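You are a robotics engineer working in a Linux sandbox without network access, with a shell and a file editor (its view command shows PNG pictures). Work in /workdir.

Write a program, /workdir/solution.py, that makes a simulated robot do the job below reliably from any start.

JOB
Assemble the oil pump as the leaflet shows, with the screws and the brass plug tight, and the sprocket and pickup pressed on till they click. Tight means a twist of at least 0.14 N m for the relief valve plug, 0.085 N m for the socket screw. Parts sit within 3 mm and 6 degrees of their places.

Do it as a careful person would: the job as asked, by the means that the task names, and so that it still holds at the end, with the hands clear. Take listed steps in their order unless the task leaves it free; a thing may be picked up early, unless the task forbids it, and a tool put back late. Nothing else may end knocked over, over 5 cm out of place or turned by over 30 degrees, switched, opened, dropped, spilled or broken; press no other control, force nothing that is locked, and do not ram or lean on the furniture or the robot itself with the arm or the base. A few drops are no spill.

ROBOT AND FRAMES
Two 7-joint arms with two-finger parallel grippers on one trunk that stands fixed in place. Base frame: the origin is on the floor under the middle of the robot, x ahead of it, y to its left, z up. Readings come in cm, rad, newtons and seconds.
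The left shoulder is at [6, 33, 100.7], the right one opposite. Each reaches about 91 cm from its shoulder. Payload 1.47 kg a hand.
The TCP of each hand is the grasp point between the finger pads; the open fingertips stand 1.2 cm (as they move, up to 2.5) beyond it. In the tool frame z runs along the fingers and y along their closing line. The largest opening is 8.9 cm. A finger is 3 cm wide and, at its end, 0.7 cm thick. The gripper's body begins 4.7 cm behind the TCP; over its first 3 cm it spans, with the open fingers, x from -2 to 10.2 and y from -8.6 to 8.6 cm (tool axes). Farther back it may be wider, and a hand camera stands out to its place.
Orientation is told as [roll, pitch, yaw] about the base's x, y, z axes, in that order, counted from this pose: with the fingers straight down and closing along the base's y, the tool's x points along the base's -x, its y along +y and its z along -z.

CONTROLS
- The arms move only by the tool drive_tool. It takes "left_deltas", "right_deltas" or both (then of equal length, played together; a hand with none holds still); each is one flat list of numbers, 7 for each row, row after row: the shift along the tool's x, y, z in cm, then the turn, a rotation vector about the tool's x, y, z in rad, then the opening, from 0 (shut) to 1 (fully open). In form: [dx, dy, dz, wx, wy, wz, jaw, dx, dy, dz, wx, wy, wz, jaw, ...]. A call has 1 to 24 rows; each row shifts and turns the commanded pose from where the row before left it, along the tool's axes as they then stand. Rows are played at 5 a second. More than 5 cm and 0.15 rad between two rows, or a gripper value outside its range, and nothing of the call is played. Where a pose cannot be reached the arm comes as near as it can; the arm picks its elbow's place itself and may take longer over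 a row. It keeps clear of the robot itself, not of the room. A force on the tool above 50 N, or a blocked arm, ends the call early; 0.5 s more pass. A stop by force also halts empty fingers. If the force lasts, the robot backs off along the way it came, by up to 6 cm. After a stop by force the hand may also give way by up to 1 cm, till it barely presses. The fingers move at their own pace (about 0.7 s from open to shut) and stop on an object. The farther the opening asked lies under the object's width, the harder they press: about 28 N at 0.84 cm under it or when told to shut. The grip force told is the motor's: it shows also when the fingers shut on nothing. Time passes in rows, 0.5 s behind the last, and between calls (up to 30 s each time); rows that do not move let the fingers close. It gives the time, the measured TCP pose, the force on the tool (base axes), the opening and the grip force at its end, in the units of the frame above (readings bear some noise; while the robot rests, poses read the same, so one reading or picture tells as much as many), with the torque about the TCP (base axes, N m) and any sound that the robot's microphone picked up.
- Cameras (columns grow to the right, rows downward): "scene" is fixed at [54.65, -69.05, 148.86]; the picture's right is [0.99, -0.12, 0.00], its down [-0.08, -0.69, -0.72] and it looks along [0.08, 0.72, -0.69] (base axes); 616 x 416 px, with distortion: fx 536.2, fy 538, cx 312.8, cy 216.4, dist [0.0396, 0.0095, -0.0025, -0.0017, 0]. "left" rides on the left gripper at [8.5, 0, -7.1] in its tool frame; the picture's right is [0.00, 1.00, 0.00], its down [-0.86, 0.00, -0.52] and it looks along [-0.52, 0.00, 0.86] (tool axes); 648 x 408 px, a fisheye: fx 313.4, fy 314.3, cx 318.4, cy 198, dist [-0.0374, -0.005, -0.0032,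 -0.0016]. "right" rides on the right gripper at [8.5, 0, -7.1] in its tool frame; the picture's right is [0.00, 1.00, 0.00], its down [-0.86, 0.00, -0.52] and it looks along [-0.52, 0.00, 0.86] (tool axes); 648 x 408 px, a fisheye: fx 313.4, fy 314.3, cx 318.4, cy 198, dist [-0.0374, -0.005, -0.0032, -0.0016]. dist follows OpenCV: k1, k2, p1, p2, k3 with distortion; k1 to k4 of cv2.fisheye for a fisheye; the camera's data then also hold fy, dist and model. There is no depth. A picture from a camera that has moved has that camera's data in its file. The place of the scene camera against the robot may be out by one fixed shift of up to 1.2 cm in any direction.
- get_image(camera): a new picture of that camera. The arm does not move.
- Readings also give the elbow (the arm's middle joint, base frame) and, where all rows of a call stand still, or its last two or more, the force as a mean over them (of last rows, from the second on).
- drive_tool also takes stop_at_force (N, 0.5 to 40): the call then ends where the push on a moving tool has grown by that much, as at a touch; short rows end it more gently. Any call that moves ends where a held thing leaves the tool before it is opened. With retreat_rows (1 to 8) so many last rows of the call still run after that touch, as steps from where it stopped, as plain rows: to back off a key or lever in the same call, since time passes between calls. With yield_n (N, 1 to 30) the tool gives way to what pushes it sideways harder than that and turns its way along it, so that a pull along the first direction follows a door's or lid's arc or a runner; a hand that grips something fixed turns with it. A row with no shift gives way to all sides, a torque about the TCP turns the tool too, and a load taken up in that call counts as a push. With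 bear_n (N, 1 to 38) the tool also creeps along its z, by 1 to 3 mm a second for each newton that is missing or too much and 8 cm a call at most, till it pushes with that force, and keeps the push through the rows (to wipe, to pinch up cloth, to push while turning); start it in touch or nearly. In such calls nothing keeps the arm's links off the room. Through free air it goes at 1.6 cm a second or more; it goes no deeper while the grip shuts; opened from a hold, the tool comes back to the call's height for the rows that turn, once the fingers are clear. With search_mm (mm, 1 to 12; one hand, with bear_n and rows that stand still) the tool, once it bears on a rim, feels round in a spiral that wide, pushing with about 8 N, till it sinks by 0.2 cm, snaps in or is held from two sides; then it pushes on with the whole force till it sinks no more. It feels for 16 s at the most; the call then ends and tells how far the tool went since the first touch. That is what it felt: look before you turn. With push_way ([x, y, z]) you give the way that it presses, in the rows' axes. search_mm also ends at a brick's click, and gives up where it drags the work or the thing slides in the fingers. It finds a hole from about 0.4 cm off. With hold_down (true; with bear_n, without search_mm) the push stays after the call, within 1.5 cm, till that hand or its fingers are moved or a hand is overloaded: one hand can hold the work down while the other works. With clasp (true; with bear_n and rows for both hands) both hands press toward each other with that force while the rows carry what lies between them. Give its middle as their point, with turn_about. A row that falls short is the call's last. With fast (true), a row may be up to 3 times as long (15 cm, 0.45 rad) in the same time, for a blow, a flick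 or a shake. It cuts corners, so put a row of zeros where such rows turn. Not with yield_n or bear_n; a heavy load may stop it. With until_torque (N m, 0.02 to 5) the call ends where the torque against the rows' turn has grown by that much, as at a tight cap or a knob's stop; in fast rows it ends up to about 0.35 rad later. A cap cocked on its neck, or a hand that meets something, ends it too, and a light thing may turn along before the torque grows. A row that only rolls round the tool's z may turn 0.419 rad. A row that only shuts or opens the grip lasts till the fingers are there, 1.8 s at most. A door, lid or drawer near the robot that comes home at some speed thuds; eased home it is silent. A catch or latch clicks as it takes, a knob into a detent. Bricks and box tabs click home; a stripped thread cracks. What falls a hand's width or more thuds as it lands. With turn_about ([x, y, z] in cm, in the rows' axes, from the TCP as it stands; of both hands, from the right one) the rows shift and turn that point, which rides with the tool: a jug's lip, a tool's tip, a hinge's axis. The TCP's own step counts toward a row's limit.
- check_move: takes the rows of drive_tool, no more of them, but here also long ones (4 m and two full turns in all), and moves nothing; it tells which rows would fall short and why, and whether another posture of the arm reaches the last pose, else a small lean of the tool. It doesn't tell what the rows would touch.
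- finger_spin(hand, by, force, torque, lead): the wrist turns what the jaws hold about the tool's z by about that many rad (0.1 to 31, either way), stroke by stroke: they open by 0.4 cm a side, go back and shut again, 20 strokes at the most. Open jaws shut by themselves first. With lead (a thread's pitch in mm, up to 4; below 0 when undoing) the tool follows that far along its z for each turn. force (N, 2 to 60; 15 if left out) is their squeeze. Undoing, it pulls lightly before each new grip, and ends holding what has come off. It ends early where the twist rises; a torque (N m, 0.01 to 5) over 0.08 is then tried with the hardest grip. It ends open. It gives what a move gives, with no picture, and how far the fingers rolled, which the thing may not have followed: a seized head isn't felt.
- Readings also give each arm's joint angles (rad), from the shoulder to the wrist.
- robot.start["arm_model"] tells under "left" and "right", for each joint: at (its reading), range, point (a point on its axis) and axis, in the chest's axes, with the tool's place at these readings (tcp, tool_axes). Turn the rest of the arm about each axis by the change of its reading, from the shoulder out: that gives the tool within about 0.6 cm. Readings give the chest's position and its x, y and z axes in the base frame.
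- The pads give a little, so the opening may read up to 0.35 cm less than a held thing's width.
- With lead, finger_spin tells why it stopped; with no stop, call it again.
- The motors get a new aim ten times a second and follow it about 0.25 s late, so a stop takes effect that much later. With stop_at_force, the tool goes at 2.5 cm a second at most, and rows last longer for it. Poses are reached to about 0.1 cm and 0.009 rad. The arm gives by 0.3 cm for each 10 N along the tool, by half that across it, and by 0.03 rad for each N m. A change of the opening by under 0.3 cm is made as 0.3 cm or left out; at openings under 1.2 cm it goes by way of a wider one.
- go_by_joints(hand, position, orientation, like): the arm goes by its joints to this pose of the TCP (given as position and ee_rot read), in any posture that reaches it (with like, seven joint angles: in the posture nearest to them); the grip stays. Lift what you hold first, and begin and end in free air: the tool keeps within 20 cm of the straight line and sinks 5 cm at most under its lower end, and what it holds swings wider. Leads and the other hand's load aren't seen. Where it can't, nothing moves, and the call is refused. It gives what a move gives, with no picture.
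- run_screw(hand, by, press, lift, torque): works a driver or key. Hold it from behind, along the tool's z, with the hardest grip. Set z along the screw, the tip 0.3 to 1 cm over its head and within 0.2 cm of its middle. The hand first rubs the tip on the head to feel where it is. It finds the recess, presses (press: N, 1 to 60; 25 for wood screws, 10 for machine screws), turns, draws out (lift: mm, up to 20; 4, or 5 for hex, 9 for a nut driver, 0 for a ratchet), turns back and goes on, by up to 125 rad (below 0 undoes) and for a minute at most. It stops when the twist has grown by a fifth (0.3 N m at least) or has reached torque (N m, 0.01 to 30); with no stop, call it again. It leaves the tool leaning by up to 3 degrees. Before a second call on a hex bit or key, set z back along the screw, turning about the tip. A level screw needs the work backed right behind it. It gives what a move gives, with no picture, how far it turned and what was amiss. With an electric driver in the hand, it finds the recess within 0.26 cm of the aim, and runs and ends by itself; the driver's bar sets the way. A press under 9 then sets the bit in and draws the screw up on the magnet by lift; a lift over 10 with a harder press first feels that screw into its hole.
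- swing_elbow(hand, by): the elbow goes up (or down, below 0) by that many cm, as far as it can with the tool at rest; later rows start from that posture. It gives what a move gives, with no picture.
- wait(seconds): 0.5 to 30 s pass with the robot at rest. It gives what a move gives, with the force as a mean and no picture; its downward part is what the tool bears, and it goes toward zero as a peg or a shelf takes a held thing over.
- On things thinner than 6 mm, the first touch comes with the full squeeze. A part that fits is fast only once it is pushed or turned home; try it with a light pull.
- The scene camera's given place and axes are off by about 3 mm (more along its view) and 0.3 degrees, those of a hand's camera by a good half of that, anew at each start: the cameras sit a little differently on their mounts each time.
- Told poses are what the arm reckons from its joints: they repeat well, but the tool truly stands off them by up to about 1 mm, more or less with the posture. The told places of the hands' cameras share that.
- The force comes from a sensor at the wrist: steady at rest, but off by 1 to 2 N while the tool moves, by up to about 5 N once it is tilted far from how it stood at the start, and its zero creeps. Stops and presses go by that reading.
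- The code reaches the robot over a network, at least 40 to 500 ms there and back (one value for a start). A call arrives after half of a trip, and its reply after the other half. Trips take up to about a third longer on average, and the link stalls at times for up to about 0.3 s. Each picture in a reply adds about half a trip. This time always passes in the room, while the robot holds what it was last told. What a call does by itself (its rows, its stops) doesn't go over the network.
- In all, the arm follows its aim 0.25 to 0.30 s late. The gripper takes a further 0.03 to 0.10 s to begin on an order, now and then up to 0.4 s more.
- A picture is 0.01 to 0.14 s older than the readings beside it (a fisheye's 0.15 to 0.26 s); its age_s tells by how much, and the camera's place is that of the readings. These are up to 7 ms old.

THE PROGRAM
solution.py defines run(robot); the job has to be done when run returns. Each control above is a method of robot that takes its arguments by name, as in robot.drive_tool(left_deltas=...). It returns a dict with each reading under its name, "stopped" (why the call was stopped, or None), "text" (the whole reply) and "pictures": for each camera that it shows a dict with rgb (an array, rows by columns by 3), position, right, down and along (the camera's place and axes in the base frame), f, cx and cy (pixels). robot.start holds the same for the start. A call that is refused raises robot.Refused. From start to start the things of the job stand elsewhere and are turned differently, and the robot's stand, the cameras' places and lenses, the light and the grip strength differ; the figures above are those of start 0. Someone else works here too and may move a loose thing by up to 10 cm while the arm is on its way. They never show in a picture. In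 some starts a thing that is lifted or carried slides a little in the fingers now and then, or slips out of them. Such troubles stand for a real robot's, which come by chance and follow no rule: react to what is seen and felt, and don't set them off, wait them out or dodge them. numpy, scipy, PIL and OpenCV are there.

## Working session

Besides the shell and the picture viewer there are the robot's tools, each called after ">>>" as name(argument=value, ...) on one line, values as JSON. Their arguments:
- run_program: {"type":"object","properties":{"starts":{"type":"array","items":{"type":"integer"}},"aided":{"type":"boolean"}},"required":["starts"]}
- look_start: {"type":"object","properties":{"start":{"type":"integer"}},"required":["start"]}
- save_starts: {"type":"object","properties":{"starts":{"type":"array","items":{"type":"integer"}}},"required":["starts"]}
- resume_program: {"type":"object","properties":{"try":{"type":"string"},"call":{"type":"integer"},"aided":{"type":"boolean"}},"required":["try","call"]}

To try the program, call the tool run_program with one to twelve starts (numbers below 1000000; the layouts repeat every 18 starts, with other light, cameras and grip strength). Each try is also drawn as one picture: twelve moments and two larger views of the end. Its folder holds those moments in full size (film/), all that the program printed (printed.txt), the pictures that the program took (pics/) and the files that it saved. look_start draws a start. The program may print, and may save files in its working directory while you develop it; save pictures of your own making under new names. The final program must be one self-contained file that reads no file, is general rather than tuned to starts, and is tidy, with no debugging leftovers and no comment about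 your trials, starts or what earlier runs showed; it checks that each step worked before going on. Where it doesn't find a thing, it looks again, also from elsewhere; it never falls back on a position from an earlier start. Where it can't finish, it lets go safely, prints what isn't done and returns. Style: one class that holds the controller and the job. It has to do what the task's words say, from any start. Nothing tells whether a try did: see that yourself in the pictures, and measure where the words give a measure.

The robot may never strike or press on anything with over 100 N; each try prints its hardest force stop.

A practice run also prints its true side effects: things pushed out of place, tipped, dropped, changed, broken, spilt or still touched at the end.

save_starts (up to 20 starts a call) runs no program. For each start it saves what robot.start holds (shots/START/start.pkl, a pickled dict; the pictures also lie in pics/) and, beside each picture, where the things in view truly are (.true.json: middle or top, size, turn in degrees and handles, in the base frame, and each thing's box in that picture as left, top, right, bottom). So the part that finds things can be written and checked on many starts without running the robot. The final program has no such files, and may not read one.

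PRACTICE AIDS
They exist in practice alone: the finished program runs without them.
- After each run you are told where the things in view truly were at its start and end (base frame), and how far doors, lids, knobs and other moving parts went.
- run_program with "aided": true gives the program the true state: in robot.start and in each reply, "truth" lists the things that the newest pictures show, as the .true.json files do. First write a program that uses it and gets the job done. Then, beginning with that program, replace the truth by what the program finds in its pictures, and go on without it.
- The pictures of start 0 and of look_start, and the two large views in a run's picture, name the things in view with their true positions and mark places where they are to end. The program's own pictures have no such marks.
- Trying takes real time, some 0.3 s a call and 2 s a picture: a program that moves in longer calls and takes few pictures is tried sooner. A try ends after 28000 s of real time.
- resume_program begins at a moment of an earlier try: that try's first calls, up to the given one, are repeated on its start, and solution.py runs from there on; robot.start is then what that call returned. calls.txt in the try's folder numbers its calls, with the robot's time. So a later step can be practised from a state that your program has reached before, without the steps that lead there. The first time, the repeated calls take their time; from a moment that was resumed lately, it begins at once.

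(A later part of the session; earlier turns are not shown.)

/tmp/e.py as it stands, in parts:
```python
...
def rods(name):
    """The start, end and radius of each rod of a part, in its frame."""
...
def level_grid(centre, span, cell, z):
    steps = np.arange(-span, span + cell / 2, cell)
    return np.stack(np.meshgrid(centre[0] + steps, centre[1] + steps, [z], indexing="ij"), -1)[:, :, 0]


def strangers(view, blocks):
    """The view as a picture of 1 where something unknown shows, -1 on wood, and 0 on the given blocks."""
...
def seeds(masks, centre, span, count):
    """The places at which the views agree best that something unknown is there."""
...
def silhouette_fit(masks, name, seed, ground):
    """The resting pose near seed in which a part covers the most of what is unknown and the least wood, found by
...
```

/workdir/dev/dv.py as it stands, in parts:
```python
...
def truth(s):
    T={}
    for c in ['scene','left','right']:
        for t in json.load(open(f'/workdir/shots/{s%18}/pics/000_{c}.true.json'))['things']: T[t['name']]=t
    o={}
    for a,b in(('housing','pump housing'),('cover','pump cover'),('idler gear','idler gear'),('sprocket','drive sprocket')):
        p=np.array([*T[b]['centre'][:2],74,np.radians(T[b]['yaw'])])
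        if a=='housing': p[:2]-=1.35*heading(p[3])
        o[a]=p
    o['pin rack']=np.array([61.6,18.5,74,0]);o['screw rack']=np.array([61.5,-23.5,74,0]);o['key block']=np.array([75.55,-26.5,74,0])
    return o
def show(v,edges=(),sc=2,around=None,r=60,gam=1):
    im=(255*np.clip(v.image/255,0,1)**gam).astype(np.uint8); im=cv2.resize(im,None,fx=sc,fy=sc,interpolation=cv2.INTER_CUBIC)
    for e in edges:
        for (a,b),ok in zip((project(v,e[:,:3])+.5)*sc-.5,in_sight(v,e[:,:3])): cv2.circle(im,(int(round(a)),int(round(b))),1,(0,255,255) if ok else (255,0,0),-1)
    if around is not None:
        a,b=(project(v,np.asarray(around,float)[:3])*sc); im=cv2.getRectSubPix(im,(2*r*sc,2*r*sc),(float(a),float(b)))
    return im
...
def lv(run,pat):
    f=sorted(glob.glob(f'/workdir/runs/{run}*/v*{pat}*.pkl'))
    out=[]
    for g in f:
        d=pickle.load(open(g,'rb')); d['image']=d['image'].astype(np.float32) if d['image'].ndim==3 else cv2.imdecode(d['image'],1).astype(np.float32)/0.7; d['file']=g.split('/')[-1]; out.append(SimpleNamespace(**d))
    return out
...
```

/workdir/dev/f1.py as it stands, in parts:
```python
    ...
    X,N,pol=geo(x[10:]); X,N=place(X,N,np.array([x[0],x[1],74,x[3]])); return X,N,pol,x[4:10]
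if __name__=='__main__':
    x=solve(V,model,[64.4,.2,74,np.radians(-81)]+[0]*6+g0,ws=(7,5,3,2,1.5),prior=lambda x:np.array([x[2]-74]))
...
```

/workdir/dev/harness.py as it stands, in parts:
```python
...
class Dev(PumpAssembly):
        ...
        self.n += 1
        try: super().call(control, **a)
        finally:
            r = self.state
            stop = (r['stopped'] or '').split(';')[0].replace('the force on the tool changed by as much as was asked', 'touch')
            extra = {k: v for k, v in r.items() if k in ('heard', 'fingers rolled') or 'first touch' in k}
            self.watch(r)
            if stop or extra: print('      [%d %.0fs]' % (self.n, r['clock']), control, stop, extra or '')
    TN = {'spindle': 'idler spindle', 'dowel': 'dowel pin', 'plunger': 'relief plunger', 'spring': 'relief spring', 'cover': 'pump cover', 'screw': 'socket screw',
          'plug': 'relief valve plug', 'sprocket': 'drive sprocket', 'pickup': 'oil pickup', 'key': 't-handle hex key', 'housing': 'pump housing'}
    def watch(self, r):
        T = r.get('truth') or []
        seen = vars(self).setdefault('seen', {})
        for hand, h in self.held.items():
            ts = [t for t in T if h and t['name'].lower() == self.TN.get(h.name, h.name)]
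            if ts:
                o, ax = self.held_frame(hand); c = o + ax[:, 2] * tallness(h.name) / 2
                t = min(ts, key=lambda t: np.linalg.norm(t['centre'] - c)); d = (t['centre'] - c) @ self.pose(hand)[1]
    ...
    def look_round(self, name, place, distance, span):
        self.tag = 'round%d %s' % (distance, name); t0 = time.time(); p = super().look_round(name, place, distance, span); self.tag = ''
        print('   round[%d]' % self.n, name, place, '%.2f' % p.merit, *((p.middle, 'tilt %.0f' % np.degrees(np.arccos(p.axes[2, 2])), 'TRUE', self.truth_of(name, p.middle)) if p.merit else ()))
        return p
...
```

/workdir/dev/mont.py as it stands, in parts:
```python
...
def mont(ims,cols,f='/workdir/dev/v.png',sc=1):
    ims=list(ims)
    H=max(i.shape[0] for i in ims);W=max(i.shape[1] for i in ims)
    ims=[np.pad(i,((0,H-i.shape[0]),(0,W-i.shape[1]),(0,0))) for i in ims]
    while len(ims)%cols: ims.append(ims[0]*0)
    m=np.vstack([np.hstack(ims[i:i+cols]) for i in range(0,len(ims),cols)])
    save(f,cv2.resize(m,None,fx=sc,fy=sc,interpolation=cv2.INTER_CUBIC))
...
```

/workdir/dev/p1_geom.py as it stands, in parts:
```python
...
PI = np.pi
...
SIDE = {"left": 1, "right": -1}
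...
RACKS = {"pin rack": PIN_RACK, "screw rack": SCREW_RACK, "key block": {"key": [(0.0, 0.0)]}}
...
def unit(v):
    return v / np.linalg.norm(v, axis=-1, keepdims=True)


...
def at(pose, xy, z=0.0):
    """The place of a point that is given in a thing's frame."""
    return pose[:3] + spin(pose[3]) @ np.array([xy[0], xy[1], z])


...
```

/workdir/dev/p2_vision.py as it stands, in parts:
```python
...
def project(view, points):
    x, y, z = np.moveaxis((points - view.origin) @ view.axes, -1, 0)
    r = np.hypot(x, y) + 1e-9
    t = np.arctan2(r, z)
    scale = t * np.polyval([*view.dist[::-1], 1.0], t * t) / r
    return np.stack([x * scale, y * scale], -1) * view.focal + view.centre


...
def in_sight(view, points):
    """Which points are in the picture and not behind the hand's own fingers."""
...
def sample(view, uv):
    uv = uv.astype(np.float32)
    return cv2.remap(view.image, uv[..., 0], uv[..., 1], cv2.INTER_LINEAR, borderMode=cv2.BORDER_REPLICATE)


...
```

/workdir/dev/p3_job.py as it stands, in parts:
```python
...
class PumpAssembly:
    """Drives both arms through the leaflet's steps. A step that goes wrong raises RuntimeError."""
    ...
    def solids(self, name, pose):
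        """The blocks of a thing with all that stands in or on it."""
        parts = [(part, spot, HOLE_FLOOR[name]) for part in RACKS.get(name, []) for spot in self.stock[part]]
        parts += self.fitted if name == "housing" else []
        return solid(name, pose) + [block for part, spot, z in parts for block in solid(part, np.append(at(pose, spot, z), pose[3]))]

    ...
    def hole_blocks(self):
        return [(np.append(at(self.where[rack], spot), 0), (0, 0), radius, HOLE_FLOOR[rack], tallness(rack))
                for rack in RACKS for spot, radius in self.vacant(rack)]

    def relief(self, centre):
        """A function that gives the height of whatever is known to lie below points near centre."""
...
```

```bash
cd /workdir/dev && cat > ff.py <<'EOF'
exec(open('/workdir/dev/dv.py').read())
TN = {'spindle': 'idler spindle', 'dowel': 'dowel pin', 'plunger': 'relief plunger', 'spring': 'relief spring', 'cover': 'pump cover', 'screw': 'socket screw',
          'plug': 'relief valve plug', 'sprocket': 'drive sprocket', 'pickup': 'oil pickup'}
def setup(vs):
    j=PumpAssembly(SimpleNamespace(start={})); v=vs[0]; j.where=v.where; j.stock=v.stock; j.fitted=v.fitted; j.bench={h:v.bench for h in SIDE}
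    known=j.hole_blocks()+[b for n,p in j.where.items() for b in j.solids(n,p)[n in RACKS:]]
    return [strangers(v,known) for v in vs],j
def draw(v,m,name,f,r=45):
    e=[]
    for a,b,rad in rods(name):
        a,b=f.origin+f.axes@a,f.origin+f.axes@b; w=unit(b-a); s=unit(np.cross(w,[.3,.2,.9])); u=np.cross(w,s)
        for c in (a,b): e+=[c+rad*(s*np.cos(t)+u*np.sin(t)) for t in np.arange(20)*PI/10]
    mm=SimpleNamespace(**{**vars(m),'image':np.repeat((m.image[...,None]+1)*110,3,2)})
    return np.vstack([show(v,[np.array(e)],2,f.middle,r),show(mm,[],2,f.middle,r)])
if __name__=='__main__':
  ims=[]
  for run in sys.argv[1:]:
    allv=lv(run,'fell')
    for k in range(0,len(allv),2):
        vs=allv[k:k+2]; name=vs[0].file.split('fell ')[1][:-4]
        t0=time.time(); ms,j=setup(vs)
        ts=[t for v in vs for t in v.truth if t['name']==TN.get(name,name) or name=='key' and 'handle' in t['name'].lower()]
        ss=seeds(ms,(vs[0].tcp+vs[1].tcp)/2,22,8)
        if ts: ss=sorted(ss,key=lambda s:min(np.linalg.norm((s-t['centre'])[:2]) for t in ts))[:2]
        fs=sorted([silhouette_fit(ms,name,s,j.relief(s)) for s in ss],key=lambda f:-f.merit)
        if not fs: print(name,'none'); continue
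        f=fs[0]; t=min(ts,key=lambda t:np.linalg.norm(f.middle-t['centre'])) if ts else dict(centre=f.middle,tilt=None)
        print(name,(f.middle-t['centre']).round(2),np.array(t['centre']).round(1),'tilt %.0f'%np.degrees(np.arccos(f.axes[2,2])),t['tilt'],['%.2f'%f.merit for f in fs],'%.1fs'%(time.time()-t0),flush=True)
        ims.append(draw(vs[0],ms[0],name,f))
  mont(ims,8)
EOF
python3 ff.py 027_start116 027_start117
```

```text
spindle [-0.07 -0.02  0.42] [59.8 12.6 76.1] tilt 108 90 ['0.72', '0.70'] 1.6s
dowel [  0.81 -10.56   0.82] [59.  23.  75.9] tilt 142 0 ['0.61', '0.00'] 1.7s
dowel [ 0.25 -3.54 -0.73] [59.4 16.2 76.7] tilt 82 0 ['0.81', '0.76'] 1.6s
plunger [1.88 4.65 0.45] [60.6  6.6 74.6] tilt 42 90 ['0.33', '0.00'] 1.8s
spring [ 7.44 -1.2  -0.04] [53.   7.6 74.6] tilt 90 90 ['0.81', '0.74'] 1.6s
plug [0.14 0.22 0.57] [ 63.9 -18.8  75.8] tilt 68 0 ['0.64', '0.11'] 2.0s
screw [0.01 0.16 0.07] [61.9 -8.1 74.4] tilt 71 81 ['0.79', '0.52'] 2.2s
screw [-0.05  0.08 -0.06] [ 62.8 -11.1  74.4] tilt 88 81 ['0.83', '0.45'] 2.2s
screw [ 0.04  0.01 -0.13] [ 62.8 -11.1  74.4] tilt 82 81 ['0.87', '0.69'] 2.1s
pickup [-0.06 -0.27 -0.23] [ 63.1 -26.2  76.7] tilt 76 79 ['0.88', '0.87'] 2.3s
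key [0. 0. 0.] [ 64.9 -24.4  81.4] tilt 153 None ['0.70', '0.65', '0.65', '0.00', '0.00', '0.00', '0.00', '0.00'] 9.0s
idler gear [-0.03 -0.19  0.82] [70.4  8.1 75.1] tilt 98 0 ['0.77', '0.63'] 1.5s
sprocket [-0.39  0.54 -0.54] [ 71.  -12.9  75.7] tilt 144 39 ['0.77', '0.77'] 2.0s
cover [ 0.01 -0.15  0.41] [72.  27.9 75.3] tilt 4 0 ['0.62', '0.50'] 15.2s
spindle [0.12 0.07 0.39] [61.  11.1 74.6] tilt 73 90 ['0.71', '0.71'] 1.7s
dowel [-0.06  0.22  0.01] [57.8  8.4 74.4] tilt 91 90 ['0.80', '0.67'] 1.7s
dowel [-0.11  0.17  0.01] [57.8  8.4 74.4] tilt 91 90 ['0.82', '0.62'] 1.7s
plunger [-2.92 -3.25 -0.98] [64.2 14.5 75.9] tilt 115 59 ['0.60', '0.59'] 1.6s
spring [-0.29  0.8   0.65] [67.4 10.4 74.6] tilt 35 90 ['0.49', '0.47'] 1.5s
plug [-0.26  0.    0.28] [ 62.1 -13.4  75. ] tilt 97 0 ['0.86', '0.81'] 2.3s
screw [-0.15  0.01 -0.05] [62.  -9.1 74.4] tilt 78 81 ['0.88', '0.31'] 2.1s
screw [-0.15 -0.02 -0.13] [62.  -9.1 74.4] tilt 84 81 ['0.77', '0.31'] 2.0s
screw [ 0.08  0.11 -0.  ] [56.4 -8.  74.4] tilt 75 81 ['0.79', '0.76'] 2.2s
screw [-0.1   0.18  0.12] [ 61.8 -19.6  75.9] tilt 70 81 ['0.74', '0.65'] 2.2s
pickup [-0.14 -0.16 -0.21] [ 62.8 -26.   76.7] tilt 70 78 ['0.86', '0.86'] 2.5s
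key [0. 0. 0.] [ 71.6 -13.7  74.5] tilt 87 None ['0.78', '0.69', '0.63', '0.56', '0.36', '0.32', '0.30', '0.20'] 8.3s
idler gear [-0.26 -0.28  0.51] [66.1  6.3 75.1] tilt 18 0 ['0.85', '0.84'] 1.4s
sprocket [ 6.3   7.7  -1.82] [59.4 -1.5 76.5] tilt 180 147 ['0.86', '0.73'] 2.4s
cover [-1.07  2.6   2.54] [70.4 17.  77.4] tilt 67 24 ['0.15', '0.05'] 15.1s
```

View /workdir/dev/v.png

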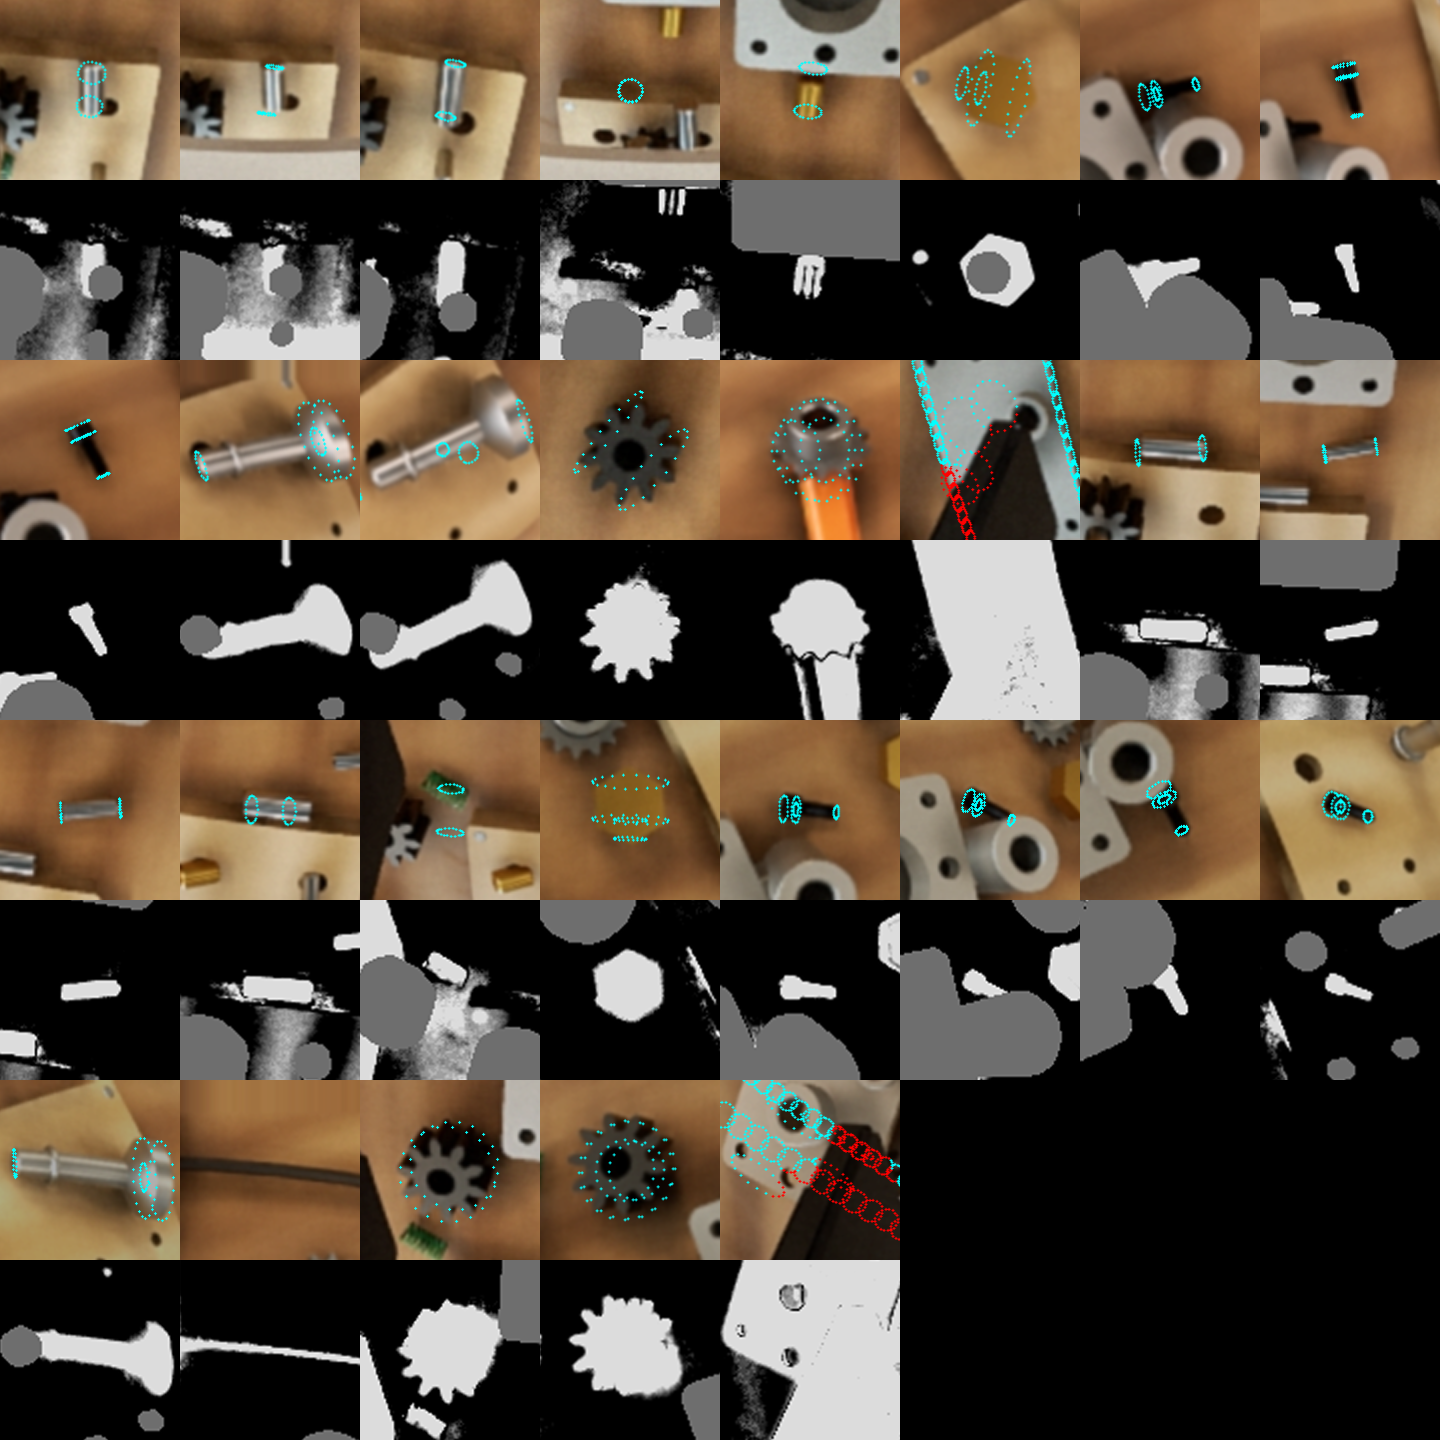

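```bash
cd /workdir/runs && for s in 105 112 107 114; do echo "== $s"; tail -n 8 026_start$s/log.txt | cut -c1-260; ls 026_start$s | grep -v pkl; done
```

```text
== 105
    match[141] pin rack 1.0 [61.48 18.62 74.15 -0.  ] 1.00 1.34
   grip left drive gear 1.22 [ 1.02 -0.21  0.3 ] [-0.    0.    7.51]
      true[150 230s] drive gear [-0.11  0.01  0.17] tilt 1 w 1.22 F 27.6
   inspect True [ 0.02 -0.03 -0.01] [ 0. -0. -0.]
      true[156 237s] drive gear [6.22 4.57 4.75] tilt 30 w 0.0 F 21.6
      [156 237s] drive_tool stopped in row 4 (left hand): the held thing left the tool 
[('run', 1263), ('fit_drive_gear', 1005), ('insert', 940), ('approach', 675), ('travel', 531), ('follow', 506), ('drive', 484), ('call', 1186), ('call', 454)]
FAIL fit the drive gear: the drive gear slipped out of the left hand (call 156)
calls.txt
film
film.png
log.txt
pics
printed.txt
solution.py
== 112
## fit the drive gear
    match[183] pin rack 1.0 [61.52 18.47 74.08  0.01] 1.00 1.33
   grip left drive gear 1.19 [ 0.24  0.46 -0.62] [ 0.03 -0.    7.45]
      true[191 322s] drive gear [ 0.   -0.06  0.1 ] tilt 1 w 1.19 F 28.1
      true[194 326s] drive gear [-0.69  0.02  3.1 ] tilt 23 w 0.0 F 22.8
      [194 326s] drive_tool stopped in row 1 (left hand): the held thing left the tool 
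[('run', 1263), ('fit_drive_gear', 1003), ('shift', 491), ('drive', 484), ('call', 1186), ('call', 454)]
FAIL fit the drive gear: the drive gear slipped out of the left hand (call 194)
calls.txt
film
film.png
log.txt
pics
printed.txt
solution.py
== 107
    plan left cover 143.0 [ 26. -19.] False
    plan left cover 143.0 [ 26. -19.] False
   grip left cover 2.32 [0.39 0.06 0.52] [-0.25  0.43  4.55]
      true[407 689s] cover [0.07 0.04 0.04] tilt 0 w 2.32 F 27.6
      true[408 691s] cover [1.24 0.04 1.8 ] tilt 0 w 0.0 F 22.8
      [408 691s] drive_tool stopped in row 3 (left hand): the held thing left the tool 
[('run', 1263), ('fit_cover', 1042), ('fetch', 836), ('set_aside', 822), ('travel', 531), ('follow', 506), ('drive', 484), ('call', 1186), ('call', 454)]
FAIL fit the cover: the cover slipped out of the left hand (call 408)
calls.txt
film
film.png
log.txt
pics
printed.txt
solution.py
== 114
## set screw 2
    match[479] screw rack 1.0 [ 61.41 -23.57  74.    -0.01] 0.96 1.36
   grip right screw 0.92 [0.02 0.14 0.26] [0.78 0.01 4.17]
      true[487 885s] screw [ 0.08 -0.   -0.  ] tilt 1 w 0.92 F 27.7
      true[490 890s] screw [ 4.13 -5.79  4.13] tilt 0 w 0.0 F 22.2
      [490 890s] drive_tool stopped in row 6 (right hand): the held thing left the tool 
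[('run', 1263), ('set_screw', 1068), ('insert', 940), ('approach', 675), ('travel', 531), ('follow', 506), ('drive', 484), ('call', 1186), ('call', 454)]
FAIL set screw 2: the screw slipped out of the right hand (call 490)
calls.txt
film
film.png
log.txt
pics
printed.txt
solution.py
```

```bash
cd /workdir/dev && cat > /tmp/col.py <<'EOF'
exec(open('/workdir/dev/ff.py').read().split("if __name__")[0])
import collections
S=collections.defaultdict(list)
for run in ('027_start116','027_start117','027_start118','026_start104','026_start110','026_start109','026_start111','026_start113','026_start107','026_start114'):
    for v in lv(run,'')[3:40:2]:
        if not hasattr(v,'where') or 'pin rack' not in v.where: continue
        light=np.log(v.image+4); colour=light-light[...,1:2]*np.float32([1,0,1])
        bench=np.vstack([level_grid((62,y),12,0.5,74) for y in (-14,14)]); ok=in_sight(v,bench)
        if ok.sum()<50: continue
        C=SimpleNamespace(image=colour); ref=np.median(sample(C,project(v,bench))[ok],0)
        for nm,pts in (('pinrack',np.array([[at(v.where['pin rack'],(x,y),1.5) for x in (-4.2,-0.6,0,4.3)] for y in np.arange(-1,6.3,.3)])),('screwrack',np.array([[at(v.where['screw rack'],(x,y),1.5) for x in (-4.2,-1,0)] for y in np.arange(-6.5,6.5,.3)])),('front',level_grid((52,0),3,.3,74)),('housing',np.array([[at(v.where['housing'],(x,y),3.4) for x in np.arange(-3,3,.3)] for y in (-2.7,2.7)]))):
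            ok=in_sight(v,pts)
            if ok.sum()>15: S[run[-3:],nm].append(np.median(sample(C,project(v,pts))[ok]-ref,0))
for k,a in sorted(S.items(),key=lambda t:t[0][::-1]):
    a=np.array(a); o=a[np.argsort(a[:,2])]; print(k,len(a),o[[0,len(a)//2,-2 if len(a)>1 else -1,-1]].round(2).tolist())
EOF
python3 /tmp/col.py
```

```text
('104', 'front') 12 [[0.09000000357627869, -0.4000000059604645, -0.07000000029802322], [0.05000000074505806, -0.1599999964237213, -0.03999999910593033], [-0.019999999552965164, 0.03999999910593033, 0.07000000029802322], [-0.25999999046325684, -0.10000000149011612, 0.3100000023841858]]
('107', 'front') 12 [[0.03999999910593033, -0.15000000596046448, -0.019999999552965164], [0.03999999910593033, -0.14000000059604645, -0.009999999776482582], [0.009999999776482582, -0.10999999940395355, 0.009999999776482582], [-0.20000000298023224, -0.1599999964237213, 0.3199999928474426]]
('109', 'front') 12 [[0.05000000074505806, -0.11999999731779099, -0.05999999865889549], [0.019999999552965164, -0.5400000214576721, 0.0], [0.009999999776482582, -0.09000000357627869, 0.009999999776482582], [0.009999999776482582, -0.36000001430511475, 0.009999999776482582]]
('110', 'front') 13 [[0.03999999910593033, -0.1599999964237213, -0.05000000074505806], [0.029999999329447746, 0.009999999776482582, -0.029999999329447746], [0.03999999910593033, -0.05999999865889549, -0.029999999329447746], [-0.03999999910593033, 0.10000000149011612, 0.029999999329447746]]
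('111', 'front') 13 [[0.07999999821186066, -0.38999998569488525, -0.03999999910593033], [0.019999999552965164, -0.019999999552965164, -0.009999999776482582], [0.009999999776482582, -0.019999999552965164, 0.019999999552965164], [0.0, -0.14000000059604645, 0.03999999910593033]]
('113', 'front') 15 [[0.05000000074505806, -0.0, -0.07999999821186066], [0.019999999552965164, -0.23000000417232513, -0.009999999776482582], [-0.20999999344348907, 0.20000000298023224, 0.28999999165534973], [-0.2199999988079071, 0.23999999463558197, 0.28999999165534973]]
('114', 'front') 12 [[0.07000000029802322, -0.18000000715255737, -0.03999999910593033], [0.029999999329447746, -0.07000000029802322, -0.019999999552965164], [0.019999999552965164, -0.019999999552965164, 0.0], [0.029999999329447746, -0.09000000357627869, 0.0]]
('116', 'front') 17 [[0.05000000074505806, -0.07000000029802322, -0.05000000074505806], [0.019999999552965164, -0.05000000074505806, 0.0], [-0.03999999910593033, 0.029999999329447746, 0.07000000029802322], [-0.019999999552965164, 0.09000000357627869, 0.07000000029802322]]
('117', 'front') 12 [[0.019999999552965164, -0.10999999940395355, -0.029999999329447746], [0.009999999776482582, -0.07000000029802322, -0.0], [0.0, -0.05000000074505806, 0.009999999776482582], [-0.009999999776482582, 0.07000000029802322, 0.05000000074505806]]
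('118', 'front') 17 [[0.10999999940395355, -0.27000001072883606, -0.03999999910593033], [0.03999999910593033, -0.07000000029802322, 0.009999999776482582], [-0.009999999776482582, -0.019999999552965164, 0.07999999821186066], [-0.05000000074505806, 0.03999999910593033, 0.09000000357627869]]
('104', 'housing') 9 [[-0.25, 0.10000000149011612, 0.3100000023841858], [-0.27000001072883606, 0.2800000011920929, 0.3199999928474426], [-0.27000001072883606, 0.11999999731779099, 0.3499999940395355], [-0.2800000011920929, 0.17000000178813934, 0.36000001430511475]]
('107', 'housing') 10 [[-0.2199999988079071, 0.12999999523162842, 0.3199999928474426], [-0.30000001192092896, 0.3799999952316284, 0.3400000035762787], [-0.27000001072883606, 0.23000000417232513, 0.3499999940395355], [-0.2800000011920929, 0.1599999964237213, 0.36000001430511475]]
('109', 'housing') 14 [[-0.1899999976158142, 0.20000000298023224, 0.25], [-0.25999999046325684, 0.12999999523162842, 0.3499999940395355], [-0.28999999165534973, 0.07000000029802322, 0.36000001430511475], [-0.30000001192092896, 0.27000001072883606, 0.3700000047683716]]
('110', 'housing') 10 [[-0.23000000417232513, 0.05999999865889549, 0.25], [-0.25, 0.27000001072883606, 0.3199999928474426], [-0.25, 0.23999999463558197, 0.33000001311302185], [-0.25, 0.3100000023841858, 0.3400000035762787]]
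('111', 'housing') 11 [[-0.2199999988079071, 0.33000001311302185, 0.2800000011920929], [-0.2800000011920929, 0.23000000417232513, 0.3499999940395355], [-0.2800000011920929, 0.28999999165534973, 0.3700000047683716], [-0.28999999165534973, 0.17000000178813934, 0.3700000047683716]]
('113', 'housing') 11 [[-0.20999999344348907, 0.38999998569488525, 0.23999999463558197], [-0.30000001192092896, 0.10999999940395355, 0.3499999940395355], [-0.30000001192092896, 0.17000000178813934, 0.3799999952316284], [-0.3100000023841858, 0.28999999165534973, 0.3799999952316284]]
('114', 'housing') 12 [[-0.23999999463558197, 0.38999998569488525, 0.25999999046325684], [-0.20999999344348907, 0.11999999731779099, 0.3199999928474426], [-0.27000001072883606, 0.25999999046325684, 0.3499999940395355], [-0.27000001072883606, 0.14000000059604645, 0.3499999940395355]]
('116', 'housing') 14 [[-0.2199999988079071, 0.28999999165534973, 0.2800000011920929], [-0.23000000417232513, 0.4300000071525574, 0.36000001430511475], [-0.28999999165534973, 0.38999998569488525, 0.3799999952316284], [-0.28999999165534973, 0.3799999952316284, 0.38999998569488525]]
('117', 'housing') 13 [[-0.2199999988079071, 0.3799999952316284, 0.33000001311302185], [-0.25999999046325684, 0.17000000178813934, 0.3700000047683716], [-0.3199999928474426, 0.2199999988079071, 0.4000000059604645], [-0.33000001311302185, 0.3100000023841858, 0.4099999964237213]]
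('118', 'housing') 14 [[-0.17000000178813934, -0.03999999910593033, 0.30000001192092896], [-0.25, 0.27000001072883606, 0.36000001430511475], [-0.3100000023841858, 0.4099999964237213, 0.41999998688697815], [-0.28999999165534973, 0.30000001192092896, 0.41999998688697815]]
('104', 'pinrack') 10 [[-0.07000000029802322, 0.15000000596046448, 0.029999999329447746], [-0.12999999523162842, 0.28999999165534973, 0.07000000029802322], [-0.1899999976158142, 0.5099999904632568, 0.12999999523162842], [-0.20999999344348907, 0.5600000023841858, 0.20000000298023224]]
('107', 'pinrack') 13 [[-0.07999999821186066, 0.11999999731779099, 0.05999999865889549], [-0.10999999940395355, 0.25999999046325684, 0.09000000357627869], [-0.18000000715255737, 0.44999998807907104, 0.1899999976158142], [-0.20000000298023224, 0.550000011920929, 0.23999999463558197]]
('109', 'pinrack') 9 [[-0.14000000059604645, 0.4300000071525574, 0.07000000029802322], [-0.12999999523162842, 0.3199999928474426, 0.09000000357627869], [-0.15000000596046448, 0.47999998927116394, 0.10000000149011612], [-0.12999999523162842, 0.33000001311302185, 0.1599999964237213]]
('110', 'pinrack') 9 [[-0.07999999821186066, 0.17000000178813934, 0.05000000074505806], [-0.10999999940395355, 0.27000001072883606, 0.09000000357627869], [-0.14000000059604645, 0.3400000035762787, 0.14000000059604645], [-0.18000000715255737, 0.47999998927116394, 0.28999999165534973]]
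('111', 'pinrack') 11 [[-0.05999999865889549, 0.27000001072883606, 0.019999999552965164], [-0.14000000059604645, 0.44999998807907104, 0.09000000357627869], [-0.14000000059604645, 0.46000000834465027, 0.10999999940395355], [-0.14000000059604645, 0.4000000059604645, 0.15000000596046448]]
('113', 'pinrack') 11 [[-0.11999999731779099, 0.3700000047683716, 0.05000000074505806], [-0.14000000059604645, 0.49000000953674316, 0.07000000029802322], [-0.2199999988079071, 0.6399999856948853, 0.25], [-0.2199999988079071, 0.7099999785423279, 0.25999999046325684]]
('114', 'pinrack') 12 [[-0.09000000357627869, 0.09000000357627869, 0.07000000029802322], [-0.14000000059604645, 0.33000001311302185, 0.10999999940395355], [-0.17000000178813934, 0.46000000834465027, 0.1899999976158142], [-0.1899999976158142, 0.550000011920929, 0.20000000298023224]]
('116', 'pinrack') 9 [[-0.11999999731779099, 0.4099999964237213, 0.05000000074505806], [-0.12999999523162842, 0.41999998688697815, 0.07000000029802322], [-0.20000000298023224, 0.49000000953674316, 0.23999999463558197], [-0.20999999344348907, 0.4399999976158142, 0.28999999165534973]]
('117', 'pinrack') 13 [[-0.14000000059604645, 0.38999998569488525, 0.07000000029802322], [-0.20999999344348907, 0.6000000238418579, 0.1899999976158142], [-0.18000000715255737, 0.4000000059604645, 0.27000001072883606], [-0.20000000298023224, 0.46000000834465027, 0.30000001192092896]]
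('118', 'pinrack') 9 [[-0.07999999821186066, 0.3100000023841858, 0.05000000074505806], [-0.10999999940395355, 0.3100000023841858, 0.09000000357627869], [-0.1899999976158142, 0.4300000071525574, 0.23000000417232513], [-0.18000000715255737, 0.27000001072883606, 0.23999999463558197]]
('104', 'screwrack') 5 [[-0.05000000074505806, 0.27000001072883606, -0.05999999865889549], [-0.10999999940395355, 0.38999998569488525, -0.0], [-0.11999999731779099, 0.3400000035762787, 0.03999999910593033], [-0.17000000178813934, 0.5, 0.09000000357627869]]
('107', 'screwrack') 6 [[-0.05000000074505806, 0.20000000298023224, -0.03999999910593033], [-0.09000000357627869, 0.28999999165534973, -0.009999999776482582], [-0.05999999865889549, -0.25, 0.07000000029802322], [-0.15000000596046448, 0.41999998688697815, 0.09000000357627869]]
('109', 'screwrack') 9 [[-0.03999999910593033, 0.17000000178813934, -0.03999999910593033], [-0.05000000074505806, 0.23999999463558197, -0.029999999329447746], [-0.07000000029802322, 0.23999999463558197, -0.009999999776482582], [-0.07000000029802322, 0.23000000417232513, -0.0]]
('110', 'screwrack') 7 [[-0.03999999910593033, 0.25, -0.03999999910593033], [-0.09000000357627869, 0.28999999165534973, 0.009999999776482582], [-0.09000000357627869, -0.12999999523162842, 0.019999999552965164], [-0.10000000149011612, 0.27000001072883606, 0.05000000074505806]]
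('111', 'screwrack') 6 [[-0.05000000074505806, 0.11999999731779099, -0.029999999329447746], [-0.10000000149011612, 0.38999998569488525, -0.009999999776482582], [-0.09000000357627869, 0.3100000023841858, 0.0], [-0.10999999940395355, 0.38999998569488525, 0.019999999552965164]]
('113', 'screwrack') 6 [[-0.03999999910593033, 0.10000000149011612, -0.05000000074505806], [-0.05000000074505806, 0.23000000417232513, -0.019999999552965164], [-0.05999999865889549, 0.2800000011920929, -0.019999999552965164], [-0.07999999821186066, 0.33000001311302185, 0.029999999329447746]]
('114', 'screwrack') 6 [[-0.03999999910593033, 0.12999999523162842, -0.029999999329447746], [-0.09000000357627869, 0.2800000011920929, 0.0], [-0.10000000149011612, 0.3499999940395355, 0.009999999776482582], [-0.15000000596046448, 0.4099999964237213, 0.10000000149011612]]
('116', 'screwrack') 9 [[-0.029999999329447746, 0.09000000357627869, -0.07000000029802322], [-0.07000000029802322, 0.2199999988079071, -0.009999999776482582], [-0.10999999940395355, 0.3700000047683716, 0.029999999329447746], [-0.10000000149011612, 0.23999999463558197, 0.029999999329447746]]
('117', 'screwrack') 12 [[-0.05999999865889549, 0.23999999463558197, -0.03999999910593033], [-0.07999999821186066, 0.23999999463558197, -0.0], [-0.09000000357627869, 0.2199999988079071, 0.029999999329447746], [-0.10000000149011612, 0.30000001192092896, 0.05000000074505806]]
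('118', 'screwrack') 10 [[-0.029999999329447746, 0.05000000074505806, -0.07999999821186066], [-0.07000000029802322, 0.25, -0.009999999776482582], [-0.09000000357627869, 0.25999999046325684, 0.019999999552965164], [-0.10999999940395355, 0.23999999463558197, 0.029999999329447746]]
```

```bash
cd /workdir/dev && cat > /tmp/a.py <<'EOF'
exec(open('/workdir/dev/dv.py').read())
v=lv('027_start117','fell pickup')[0]
for t in v.truth:
    if t['tilt']>20 or 'key' in t['name'].lower(): print(t)
print([t['name'] for t in v.truth])
v=lv('027_start117','fell key')[0]
print([t['name'] for t in v.truth])
EOF
python3 /tmp/a.py
```

```text
{'name': 'dowel pin', 'centre': [59.1, 15.0, 75.9], 'size': [0.8, 0.8, 2.4], 'yaw': -56.0, 'tilt': 72, 'foot_top_z': [75.1, 76.7]}
{'name': 'dowel pin', 'centre': [57.5, 8.3, 74.4], 'size': [0.8, 0.8, 2.4], 'yaw': -77.0, 'tilt': 90, 'foot_top_z': [74.0, 74.9]}
{'name': 'idler spindle', 'centre': [60.1, 6.4, 74.6], 'size': [1.2, 1.2, 3.0], 'yaw': 81.0, 'tilt': 90, 'foot_top_z': [73.8, 75.4]}
{'name': 'drive gear', 'centre': [72.9, 23.4, 75.6], 'size': [3.8, 3.7, 7.0], 'yaw': -169.0, 'tilt': 108, 'foot_top_z': [72.1, 79.2]}
{'name': 'relief plunger', 'centre': [64.2, 14.5, 75.9], 'size': [1.2, 1.2, 1.8], 'yaw': -89.0, 'tilt': 59, 'foot_top_z': [74.9, 76.9]}
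{'name': 'relief spring', 'centre': [67.4, 10.4, 74.6], 'size': [1.2, 1.2, 2.2], 'yaw': 61.0, 'tilt': 90, 'foot_top_z': [73.8, 75.4]}
{'name': 'socket screw', 'centre': [62.0, -9.1, 74.4], 'size': [1.0, 1.0, 2.2], 'yaw': -35.0, 'tilt': 81, 'foot_top_z': [73.6, 75.2]}
{'name': 'socket screw', 'centre': [56.4, -8.0, 74.4], 'size': [1.0, 1.0, 2.2], 'yaw': -118.0, 'tilt': 81, 'foot_top_z': [73.6, 75.2]}
{'name': 'socket screw', 'centre': [61.8, -19.6, 75.9], 'size': [1.0, 1.0, 2.2], 'yaw': 159.0, 'tilt': 81, 'foot_top_z': [75.0, 76.8]}
{'name': 'socket screw', 'centre': [58.2, -13.8, 74.4], 'size': [1.0, 1.0, 2.2], 'yaw': -35.0, 'tilt': 81, 'foot_top_z': [73.6, 75.2]}
{'name': 'oil pickup', 'centre': [62.8, -26.0, 76.7], 'size': [3.4, 3.4, 6.4], 'yaw': -43.0, 'tilt': 78, 'foot_top_z': [73.7, 79.6]}
['pump housing', 'dowel pin', 'dowel pin', 'idler spindle', 'idler gear', 'drive gear', 'relief plunger', 'relief spring', 'pump cover', 'socket screw', 'socket screw', 'socket screw', 'socket screw', 'relief valve plug', 'drive sprocket', 'oil pickup']
['pump housing', 'dowel pin', 'dowel pin', 'idler spindle', 'idler gear', 'drive gear', 'relief plunger', 'relief spring', 'pump cover', 'socket screw', 'socket screw', 'socket screw', 'socket screw', 'relief valve plug', 'drive sprocket', 'oil pickup']
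```

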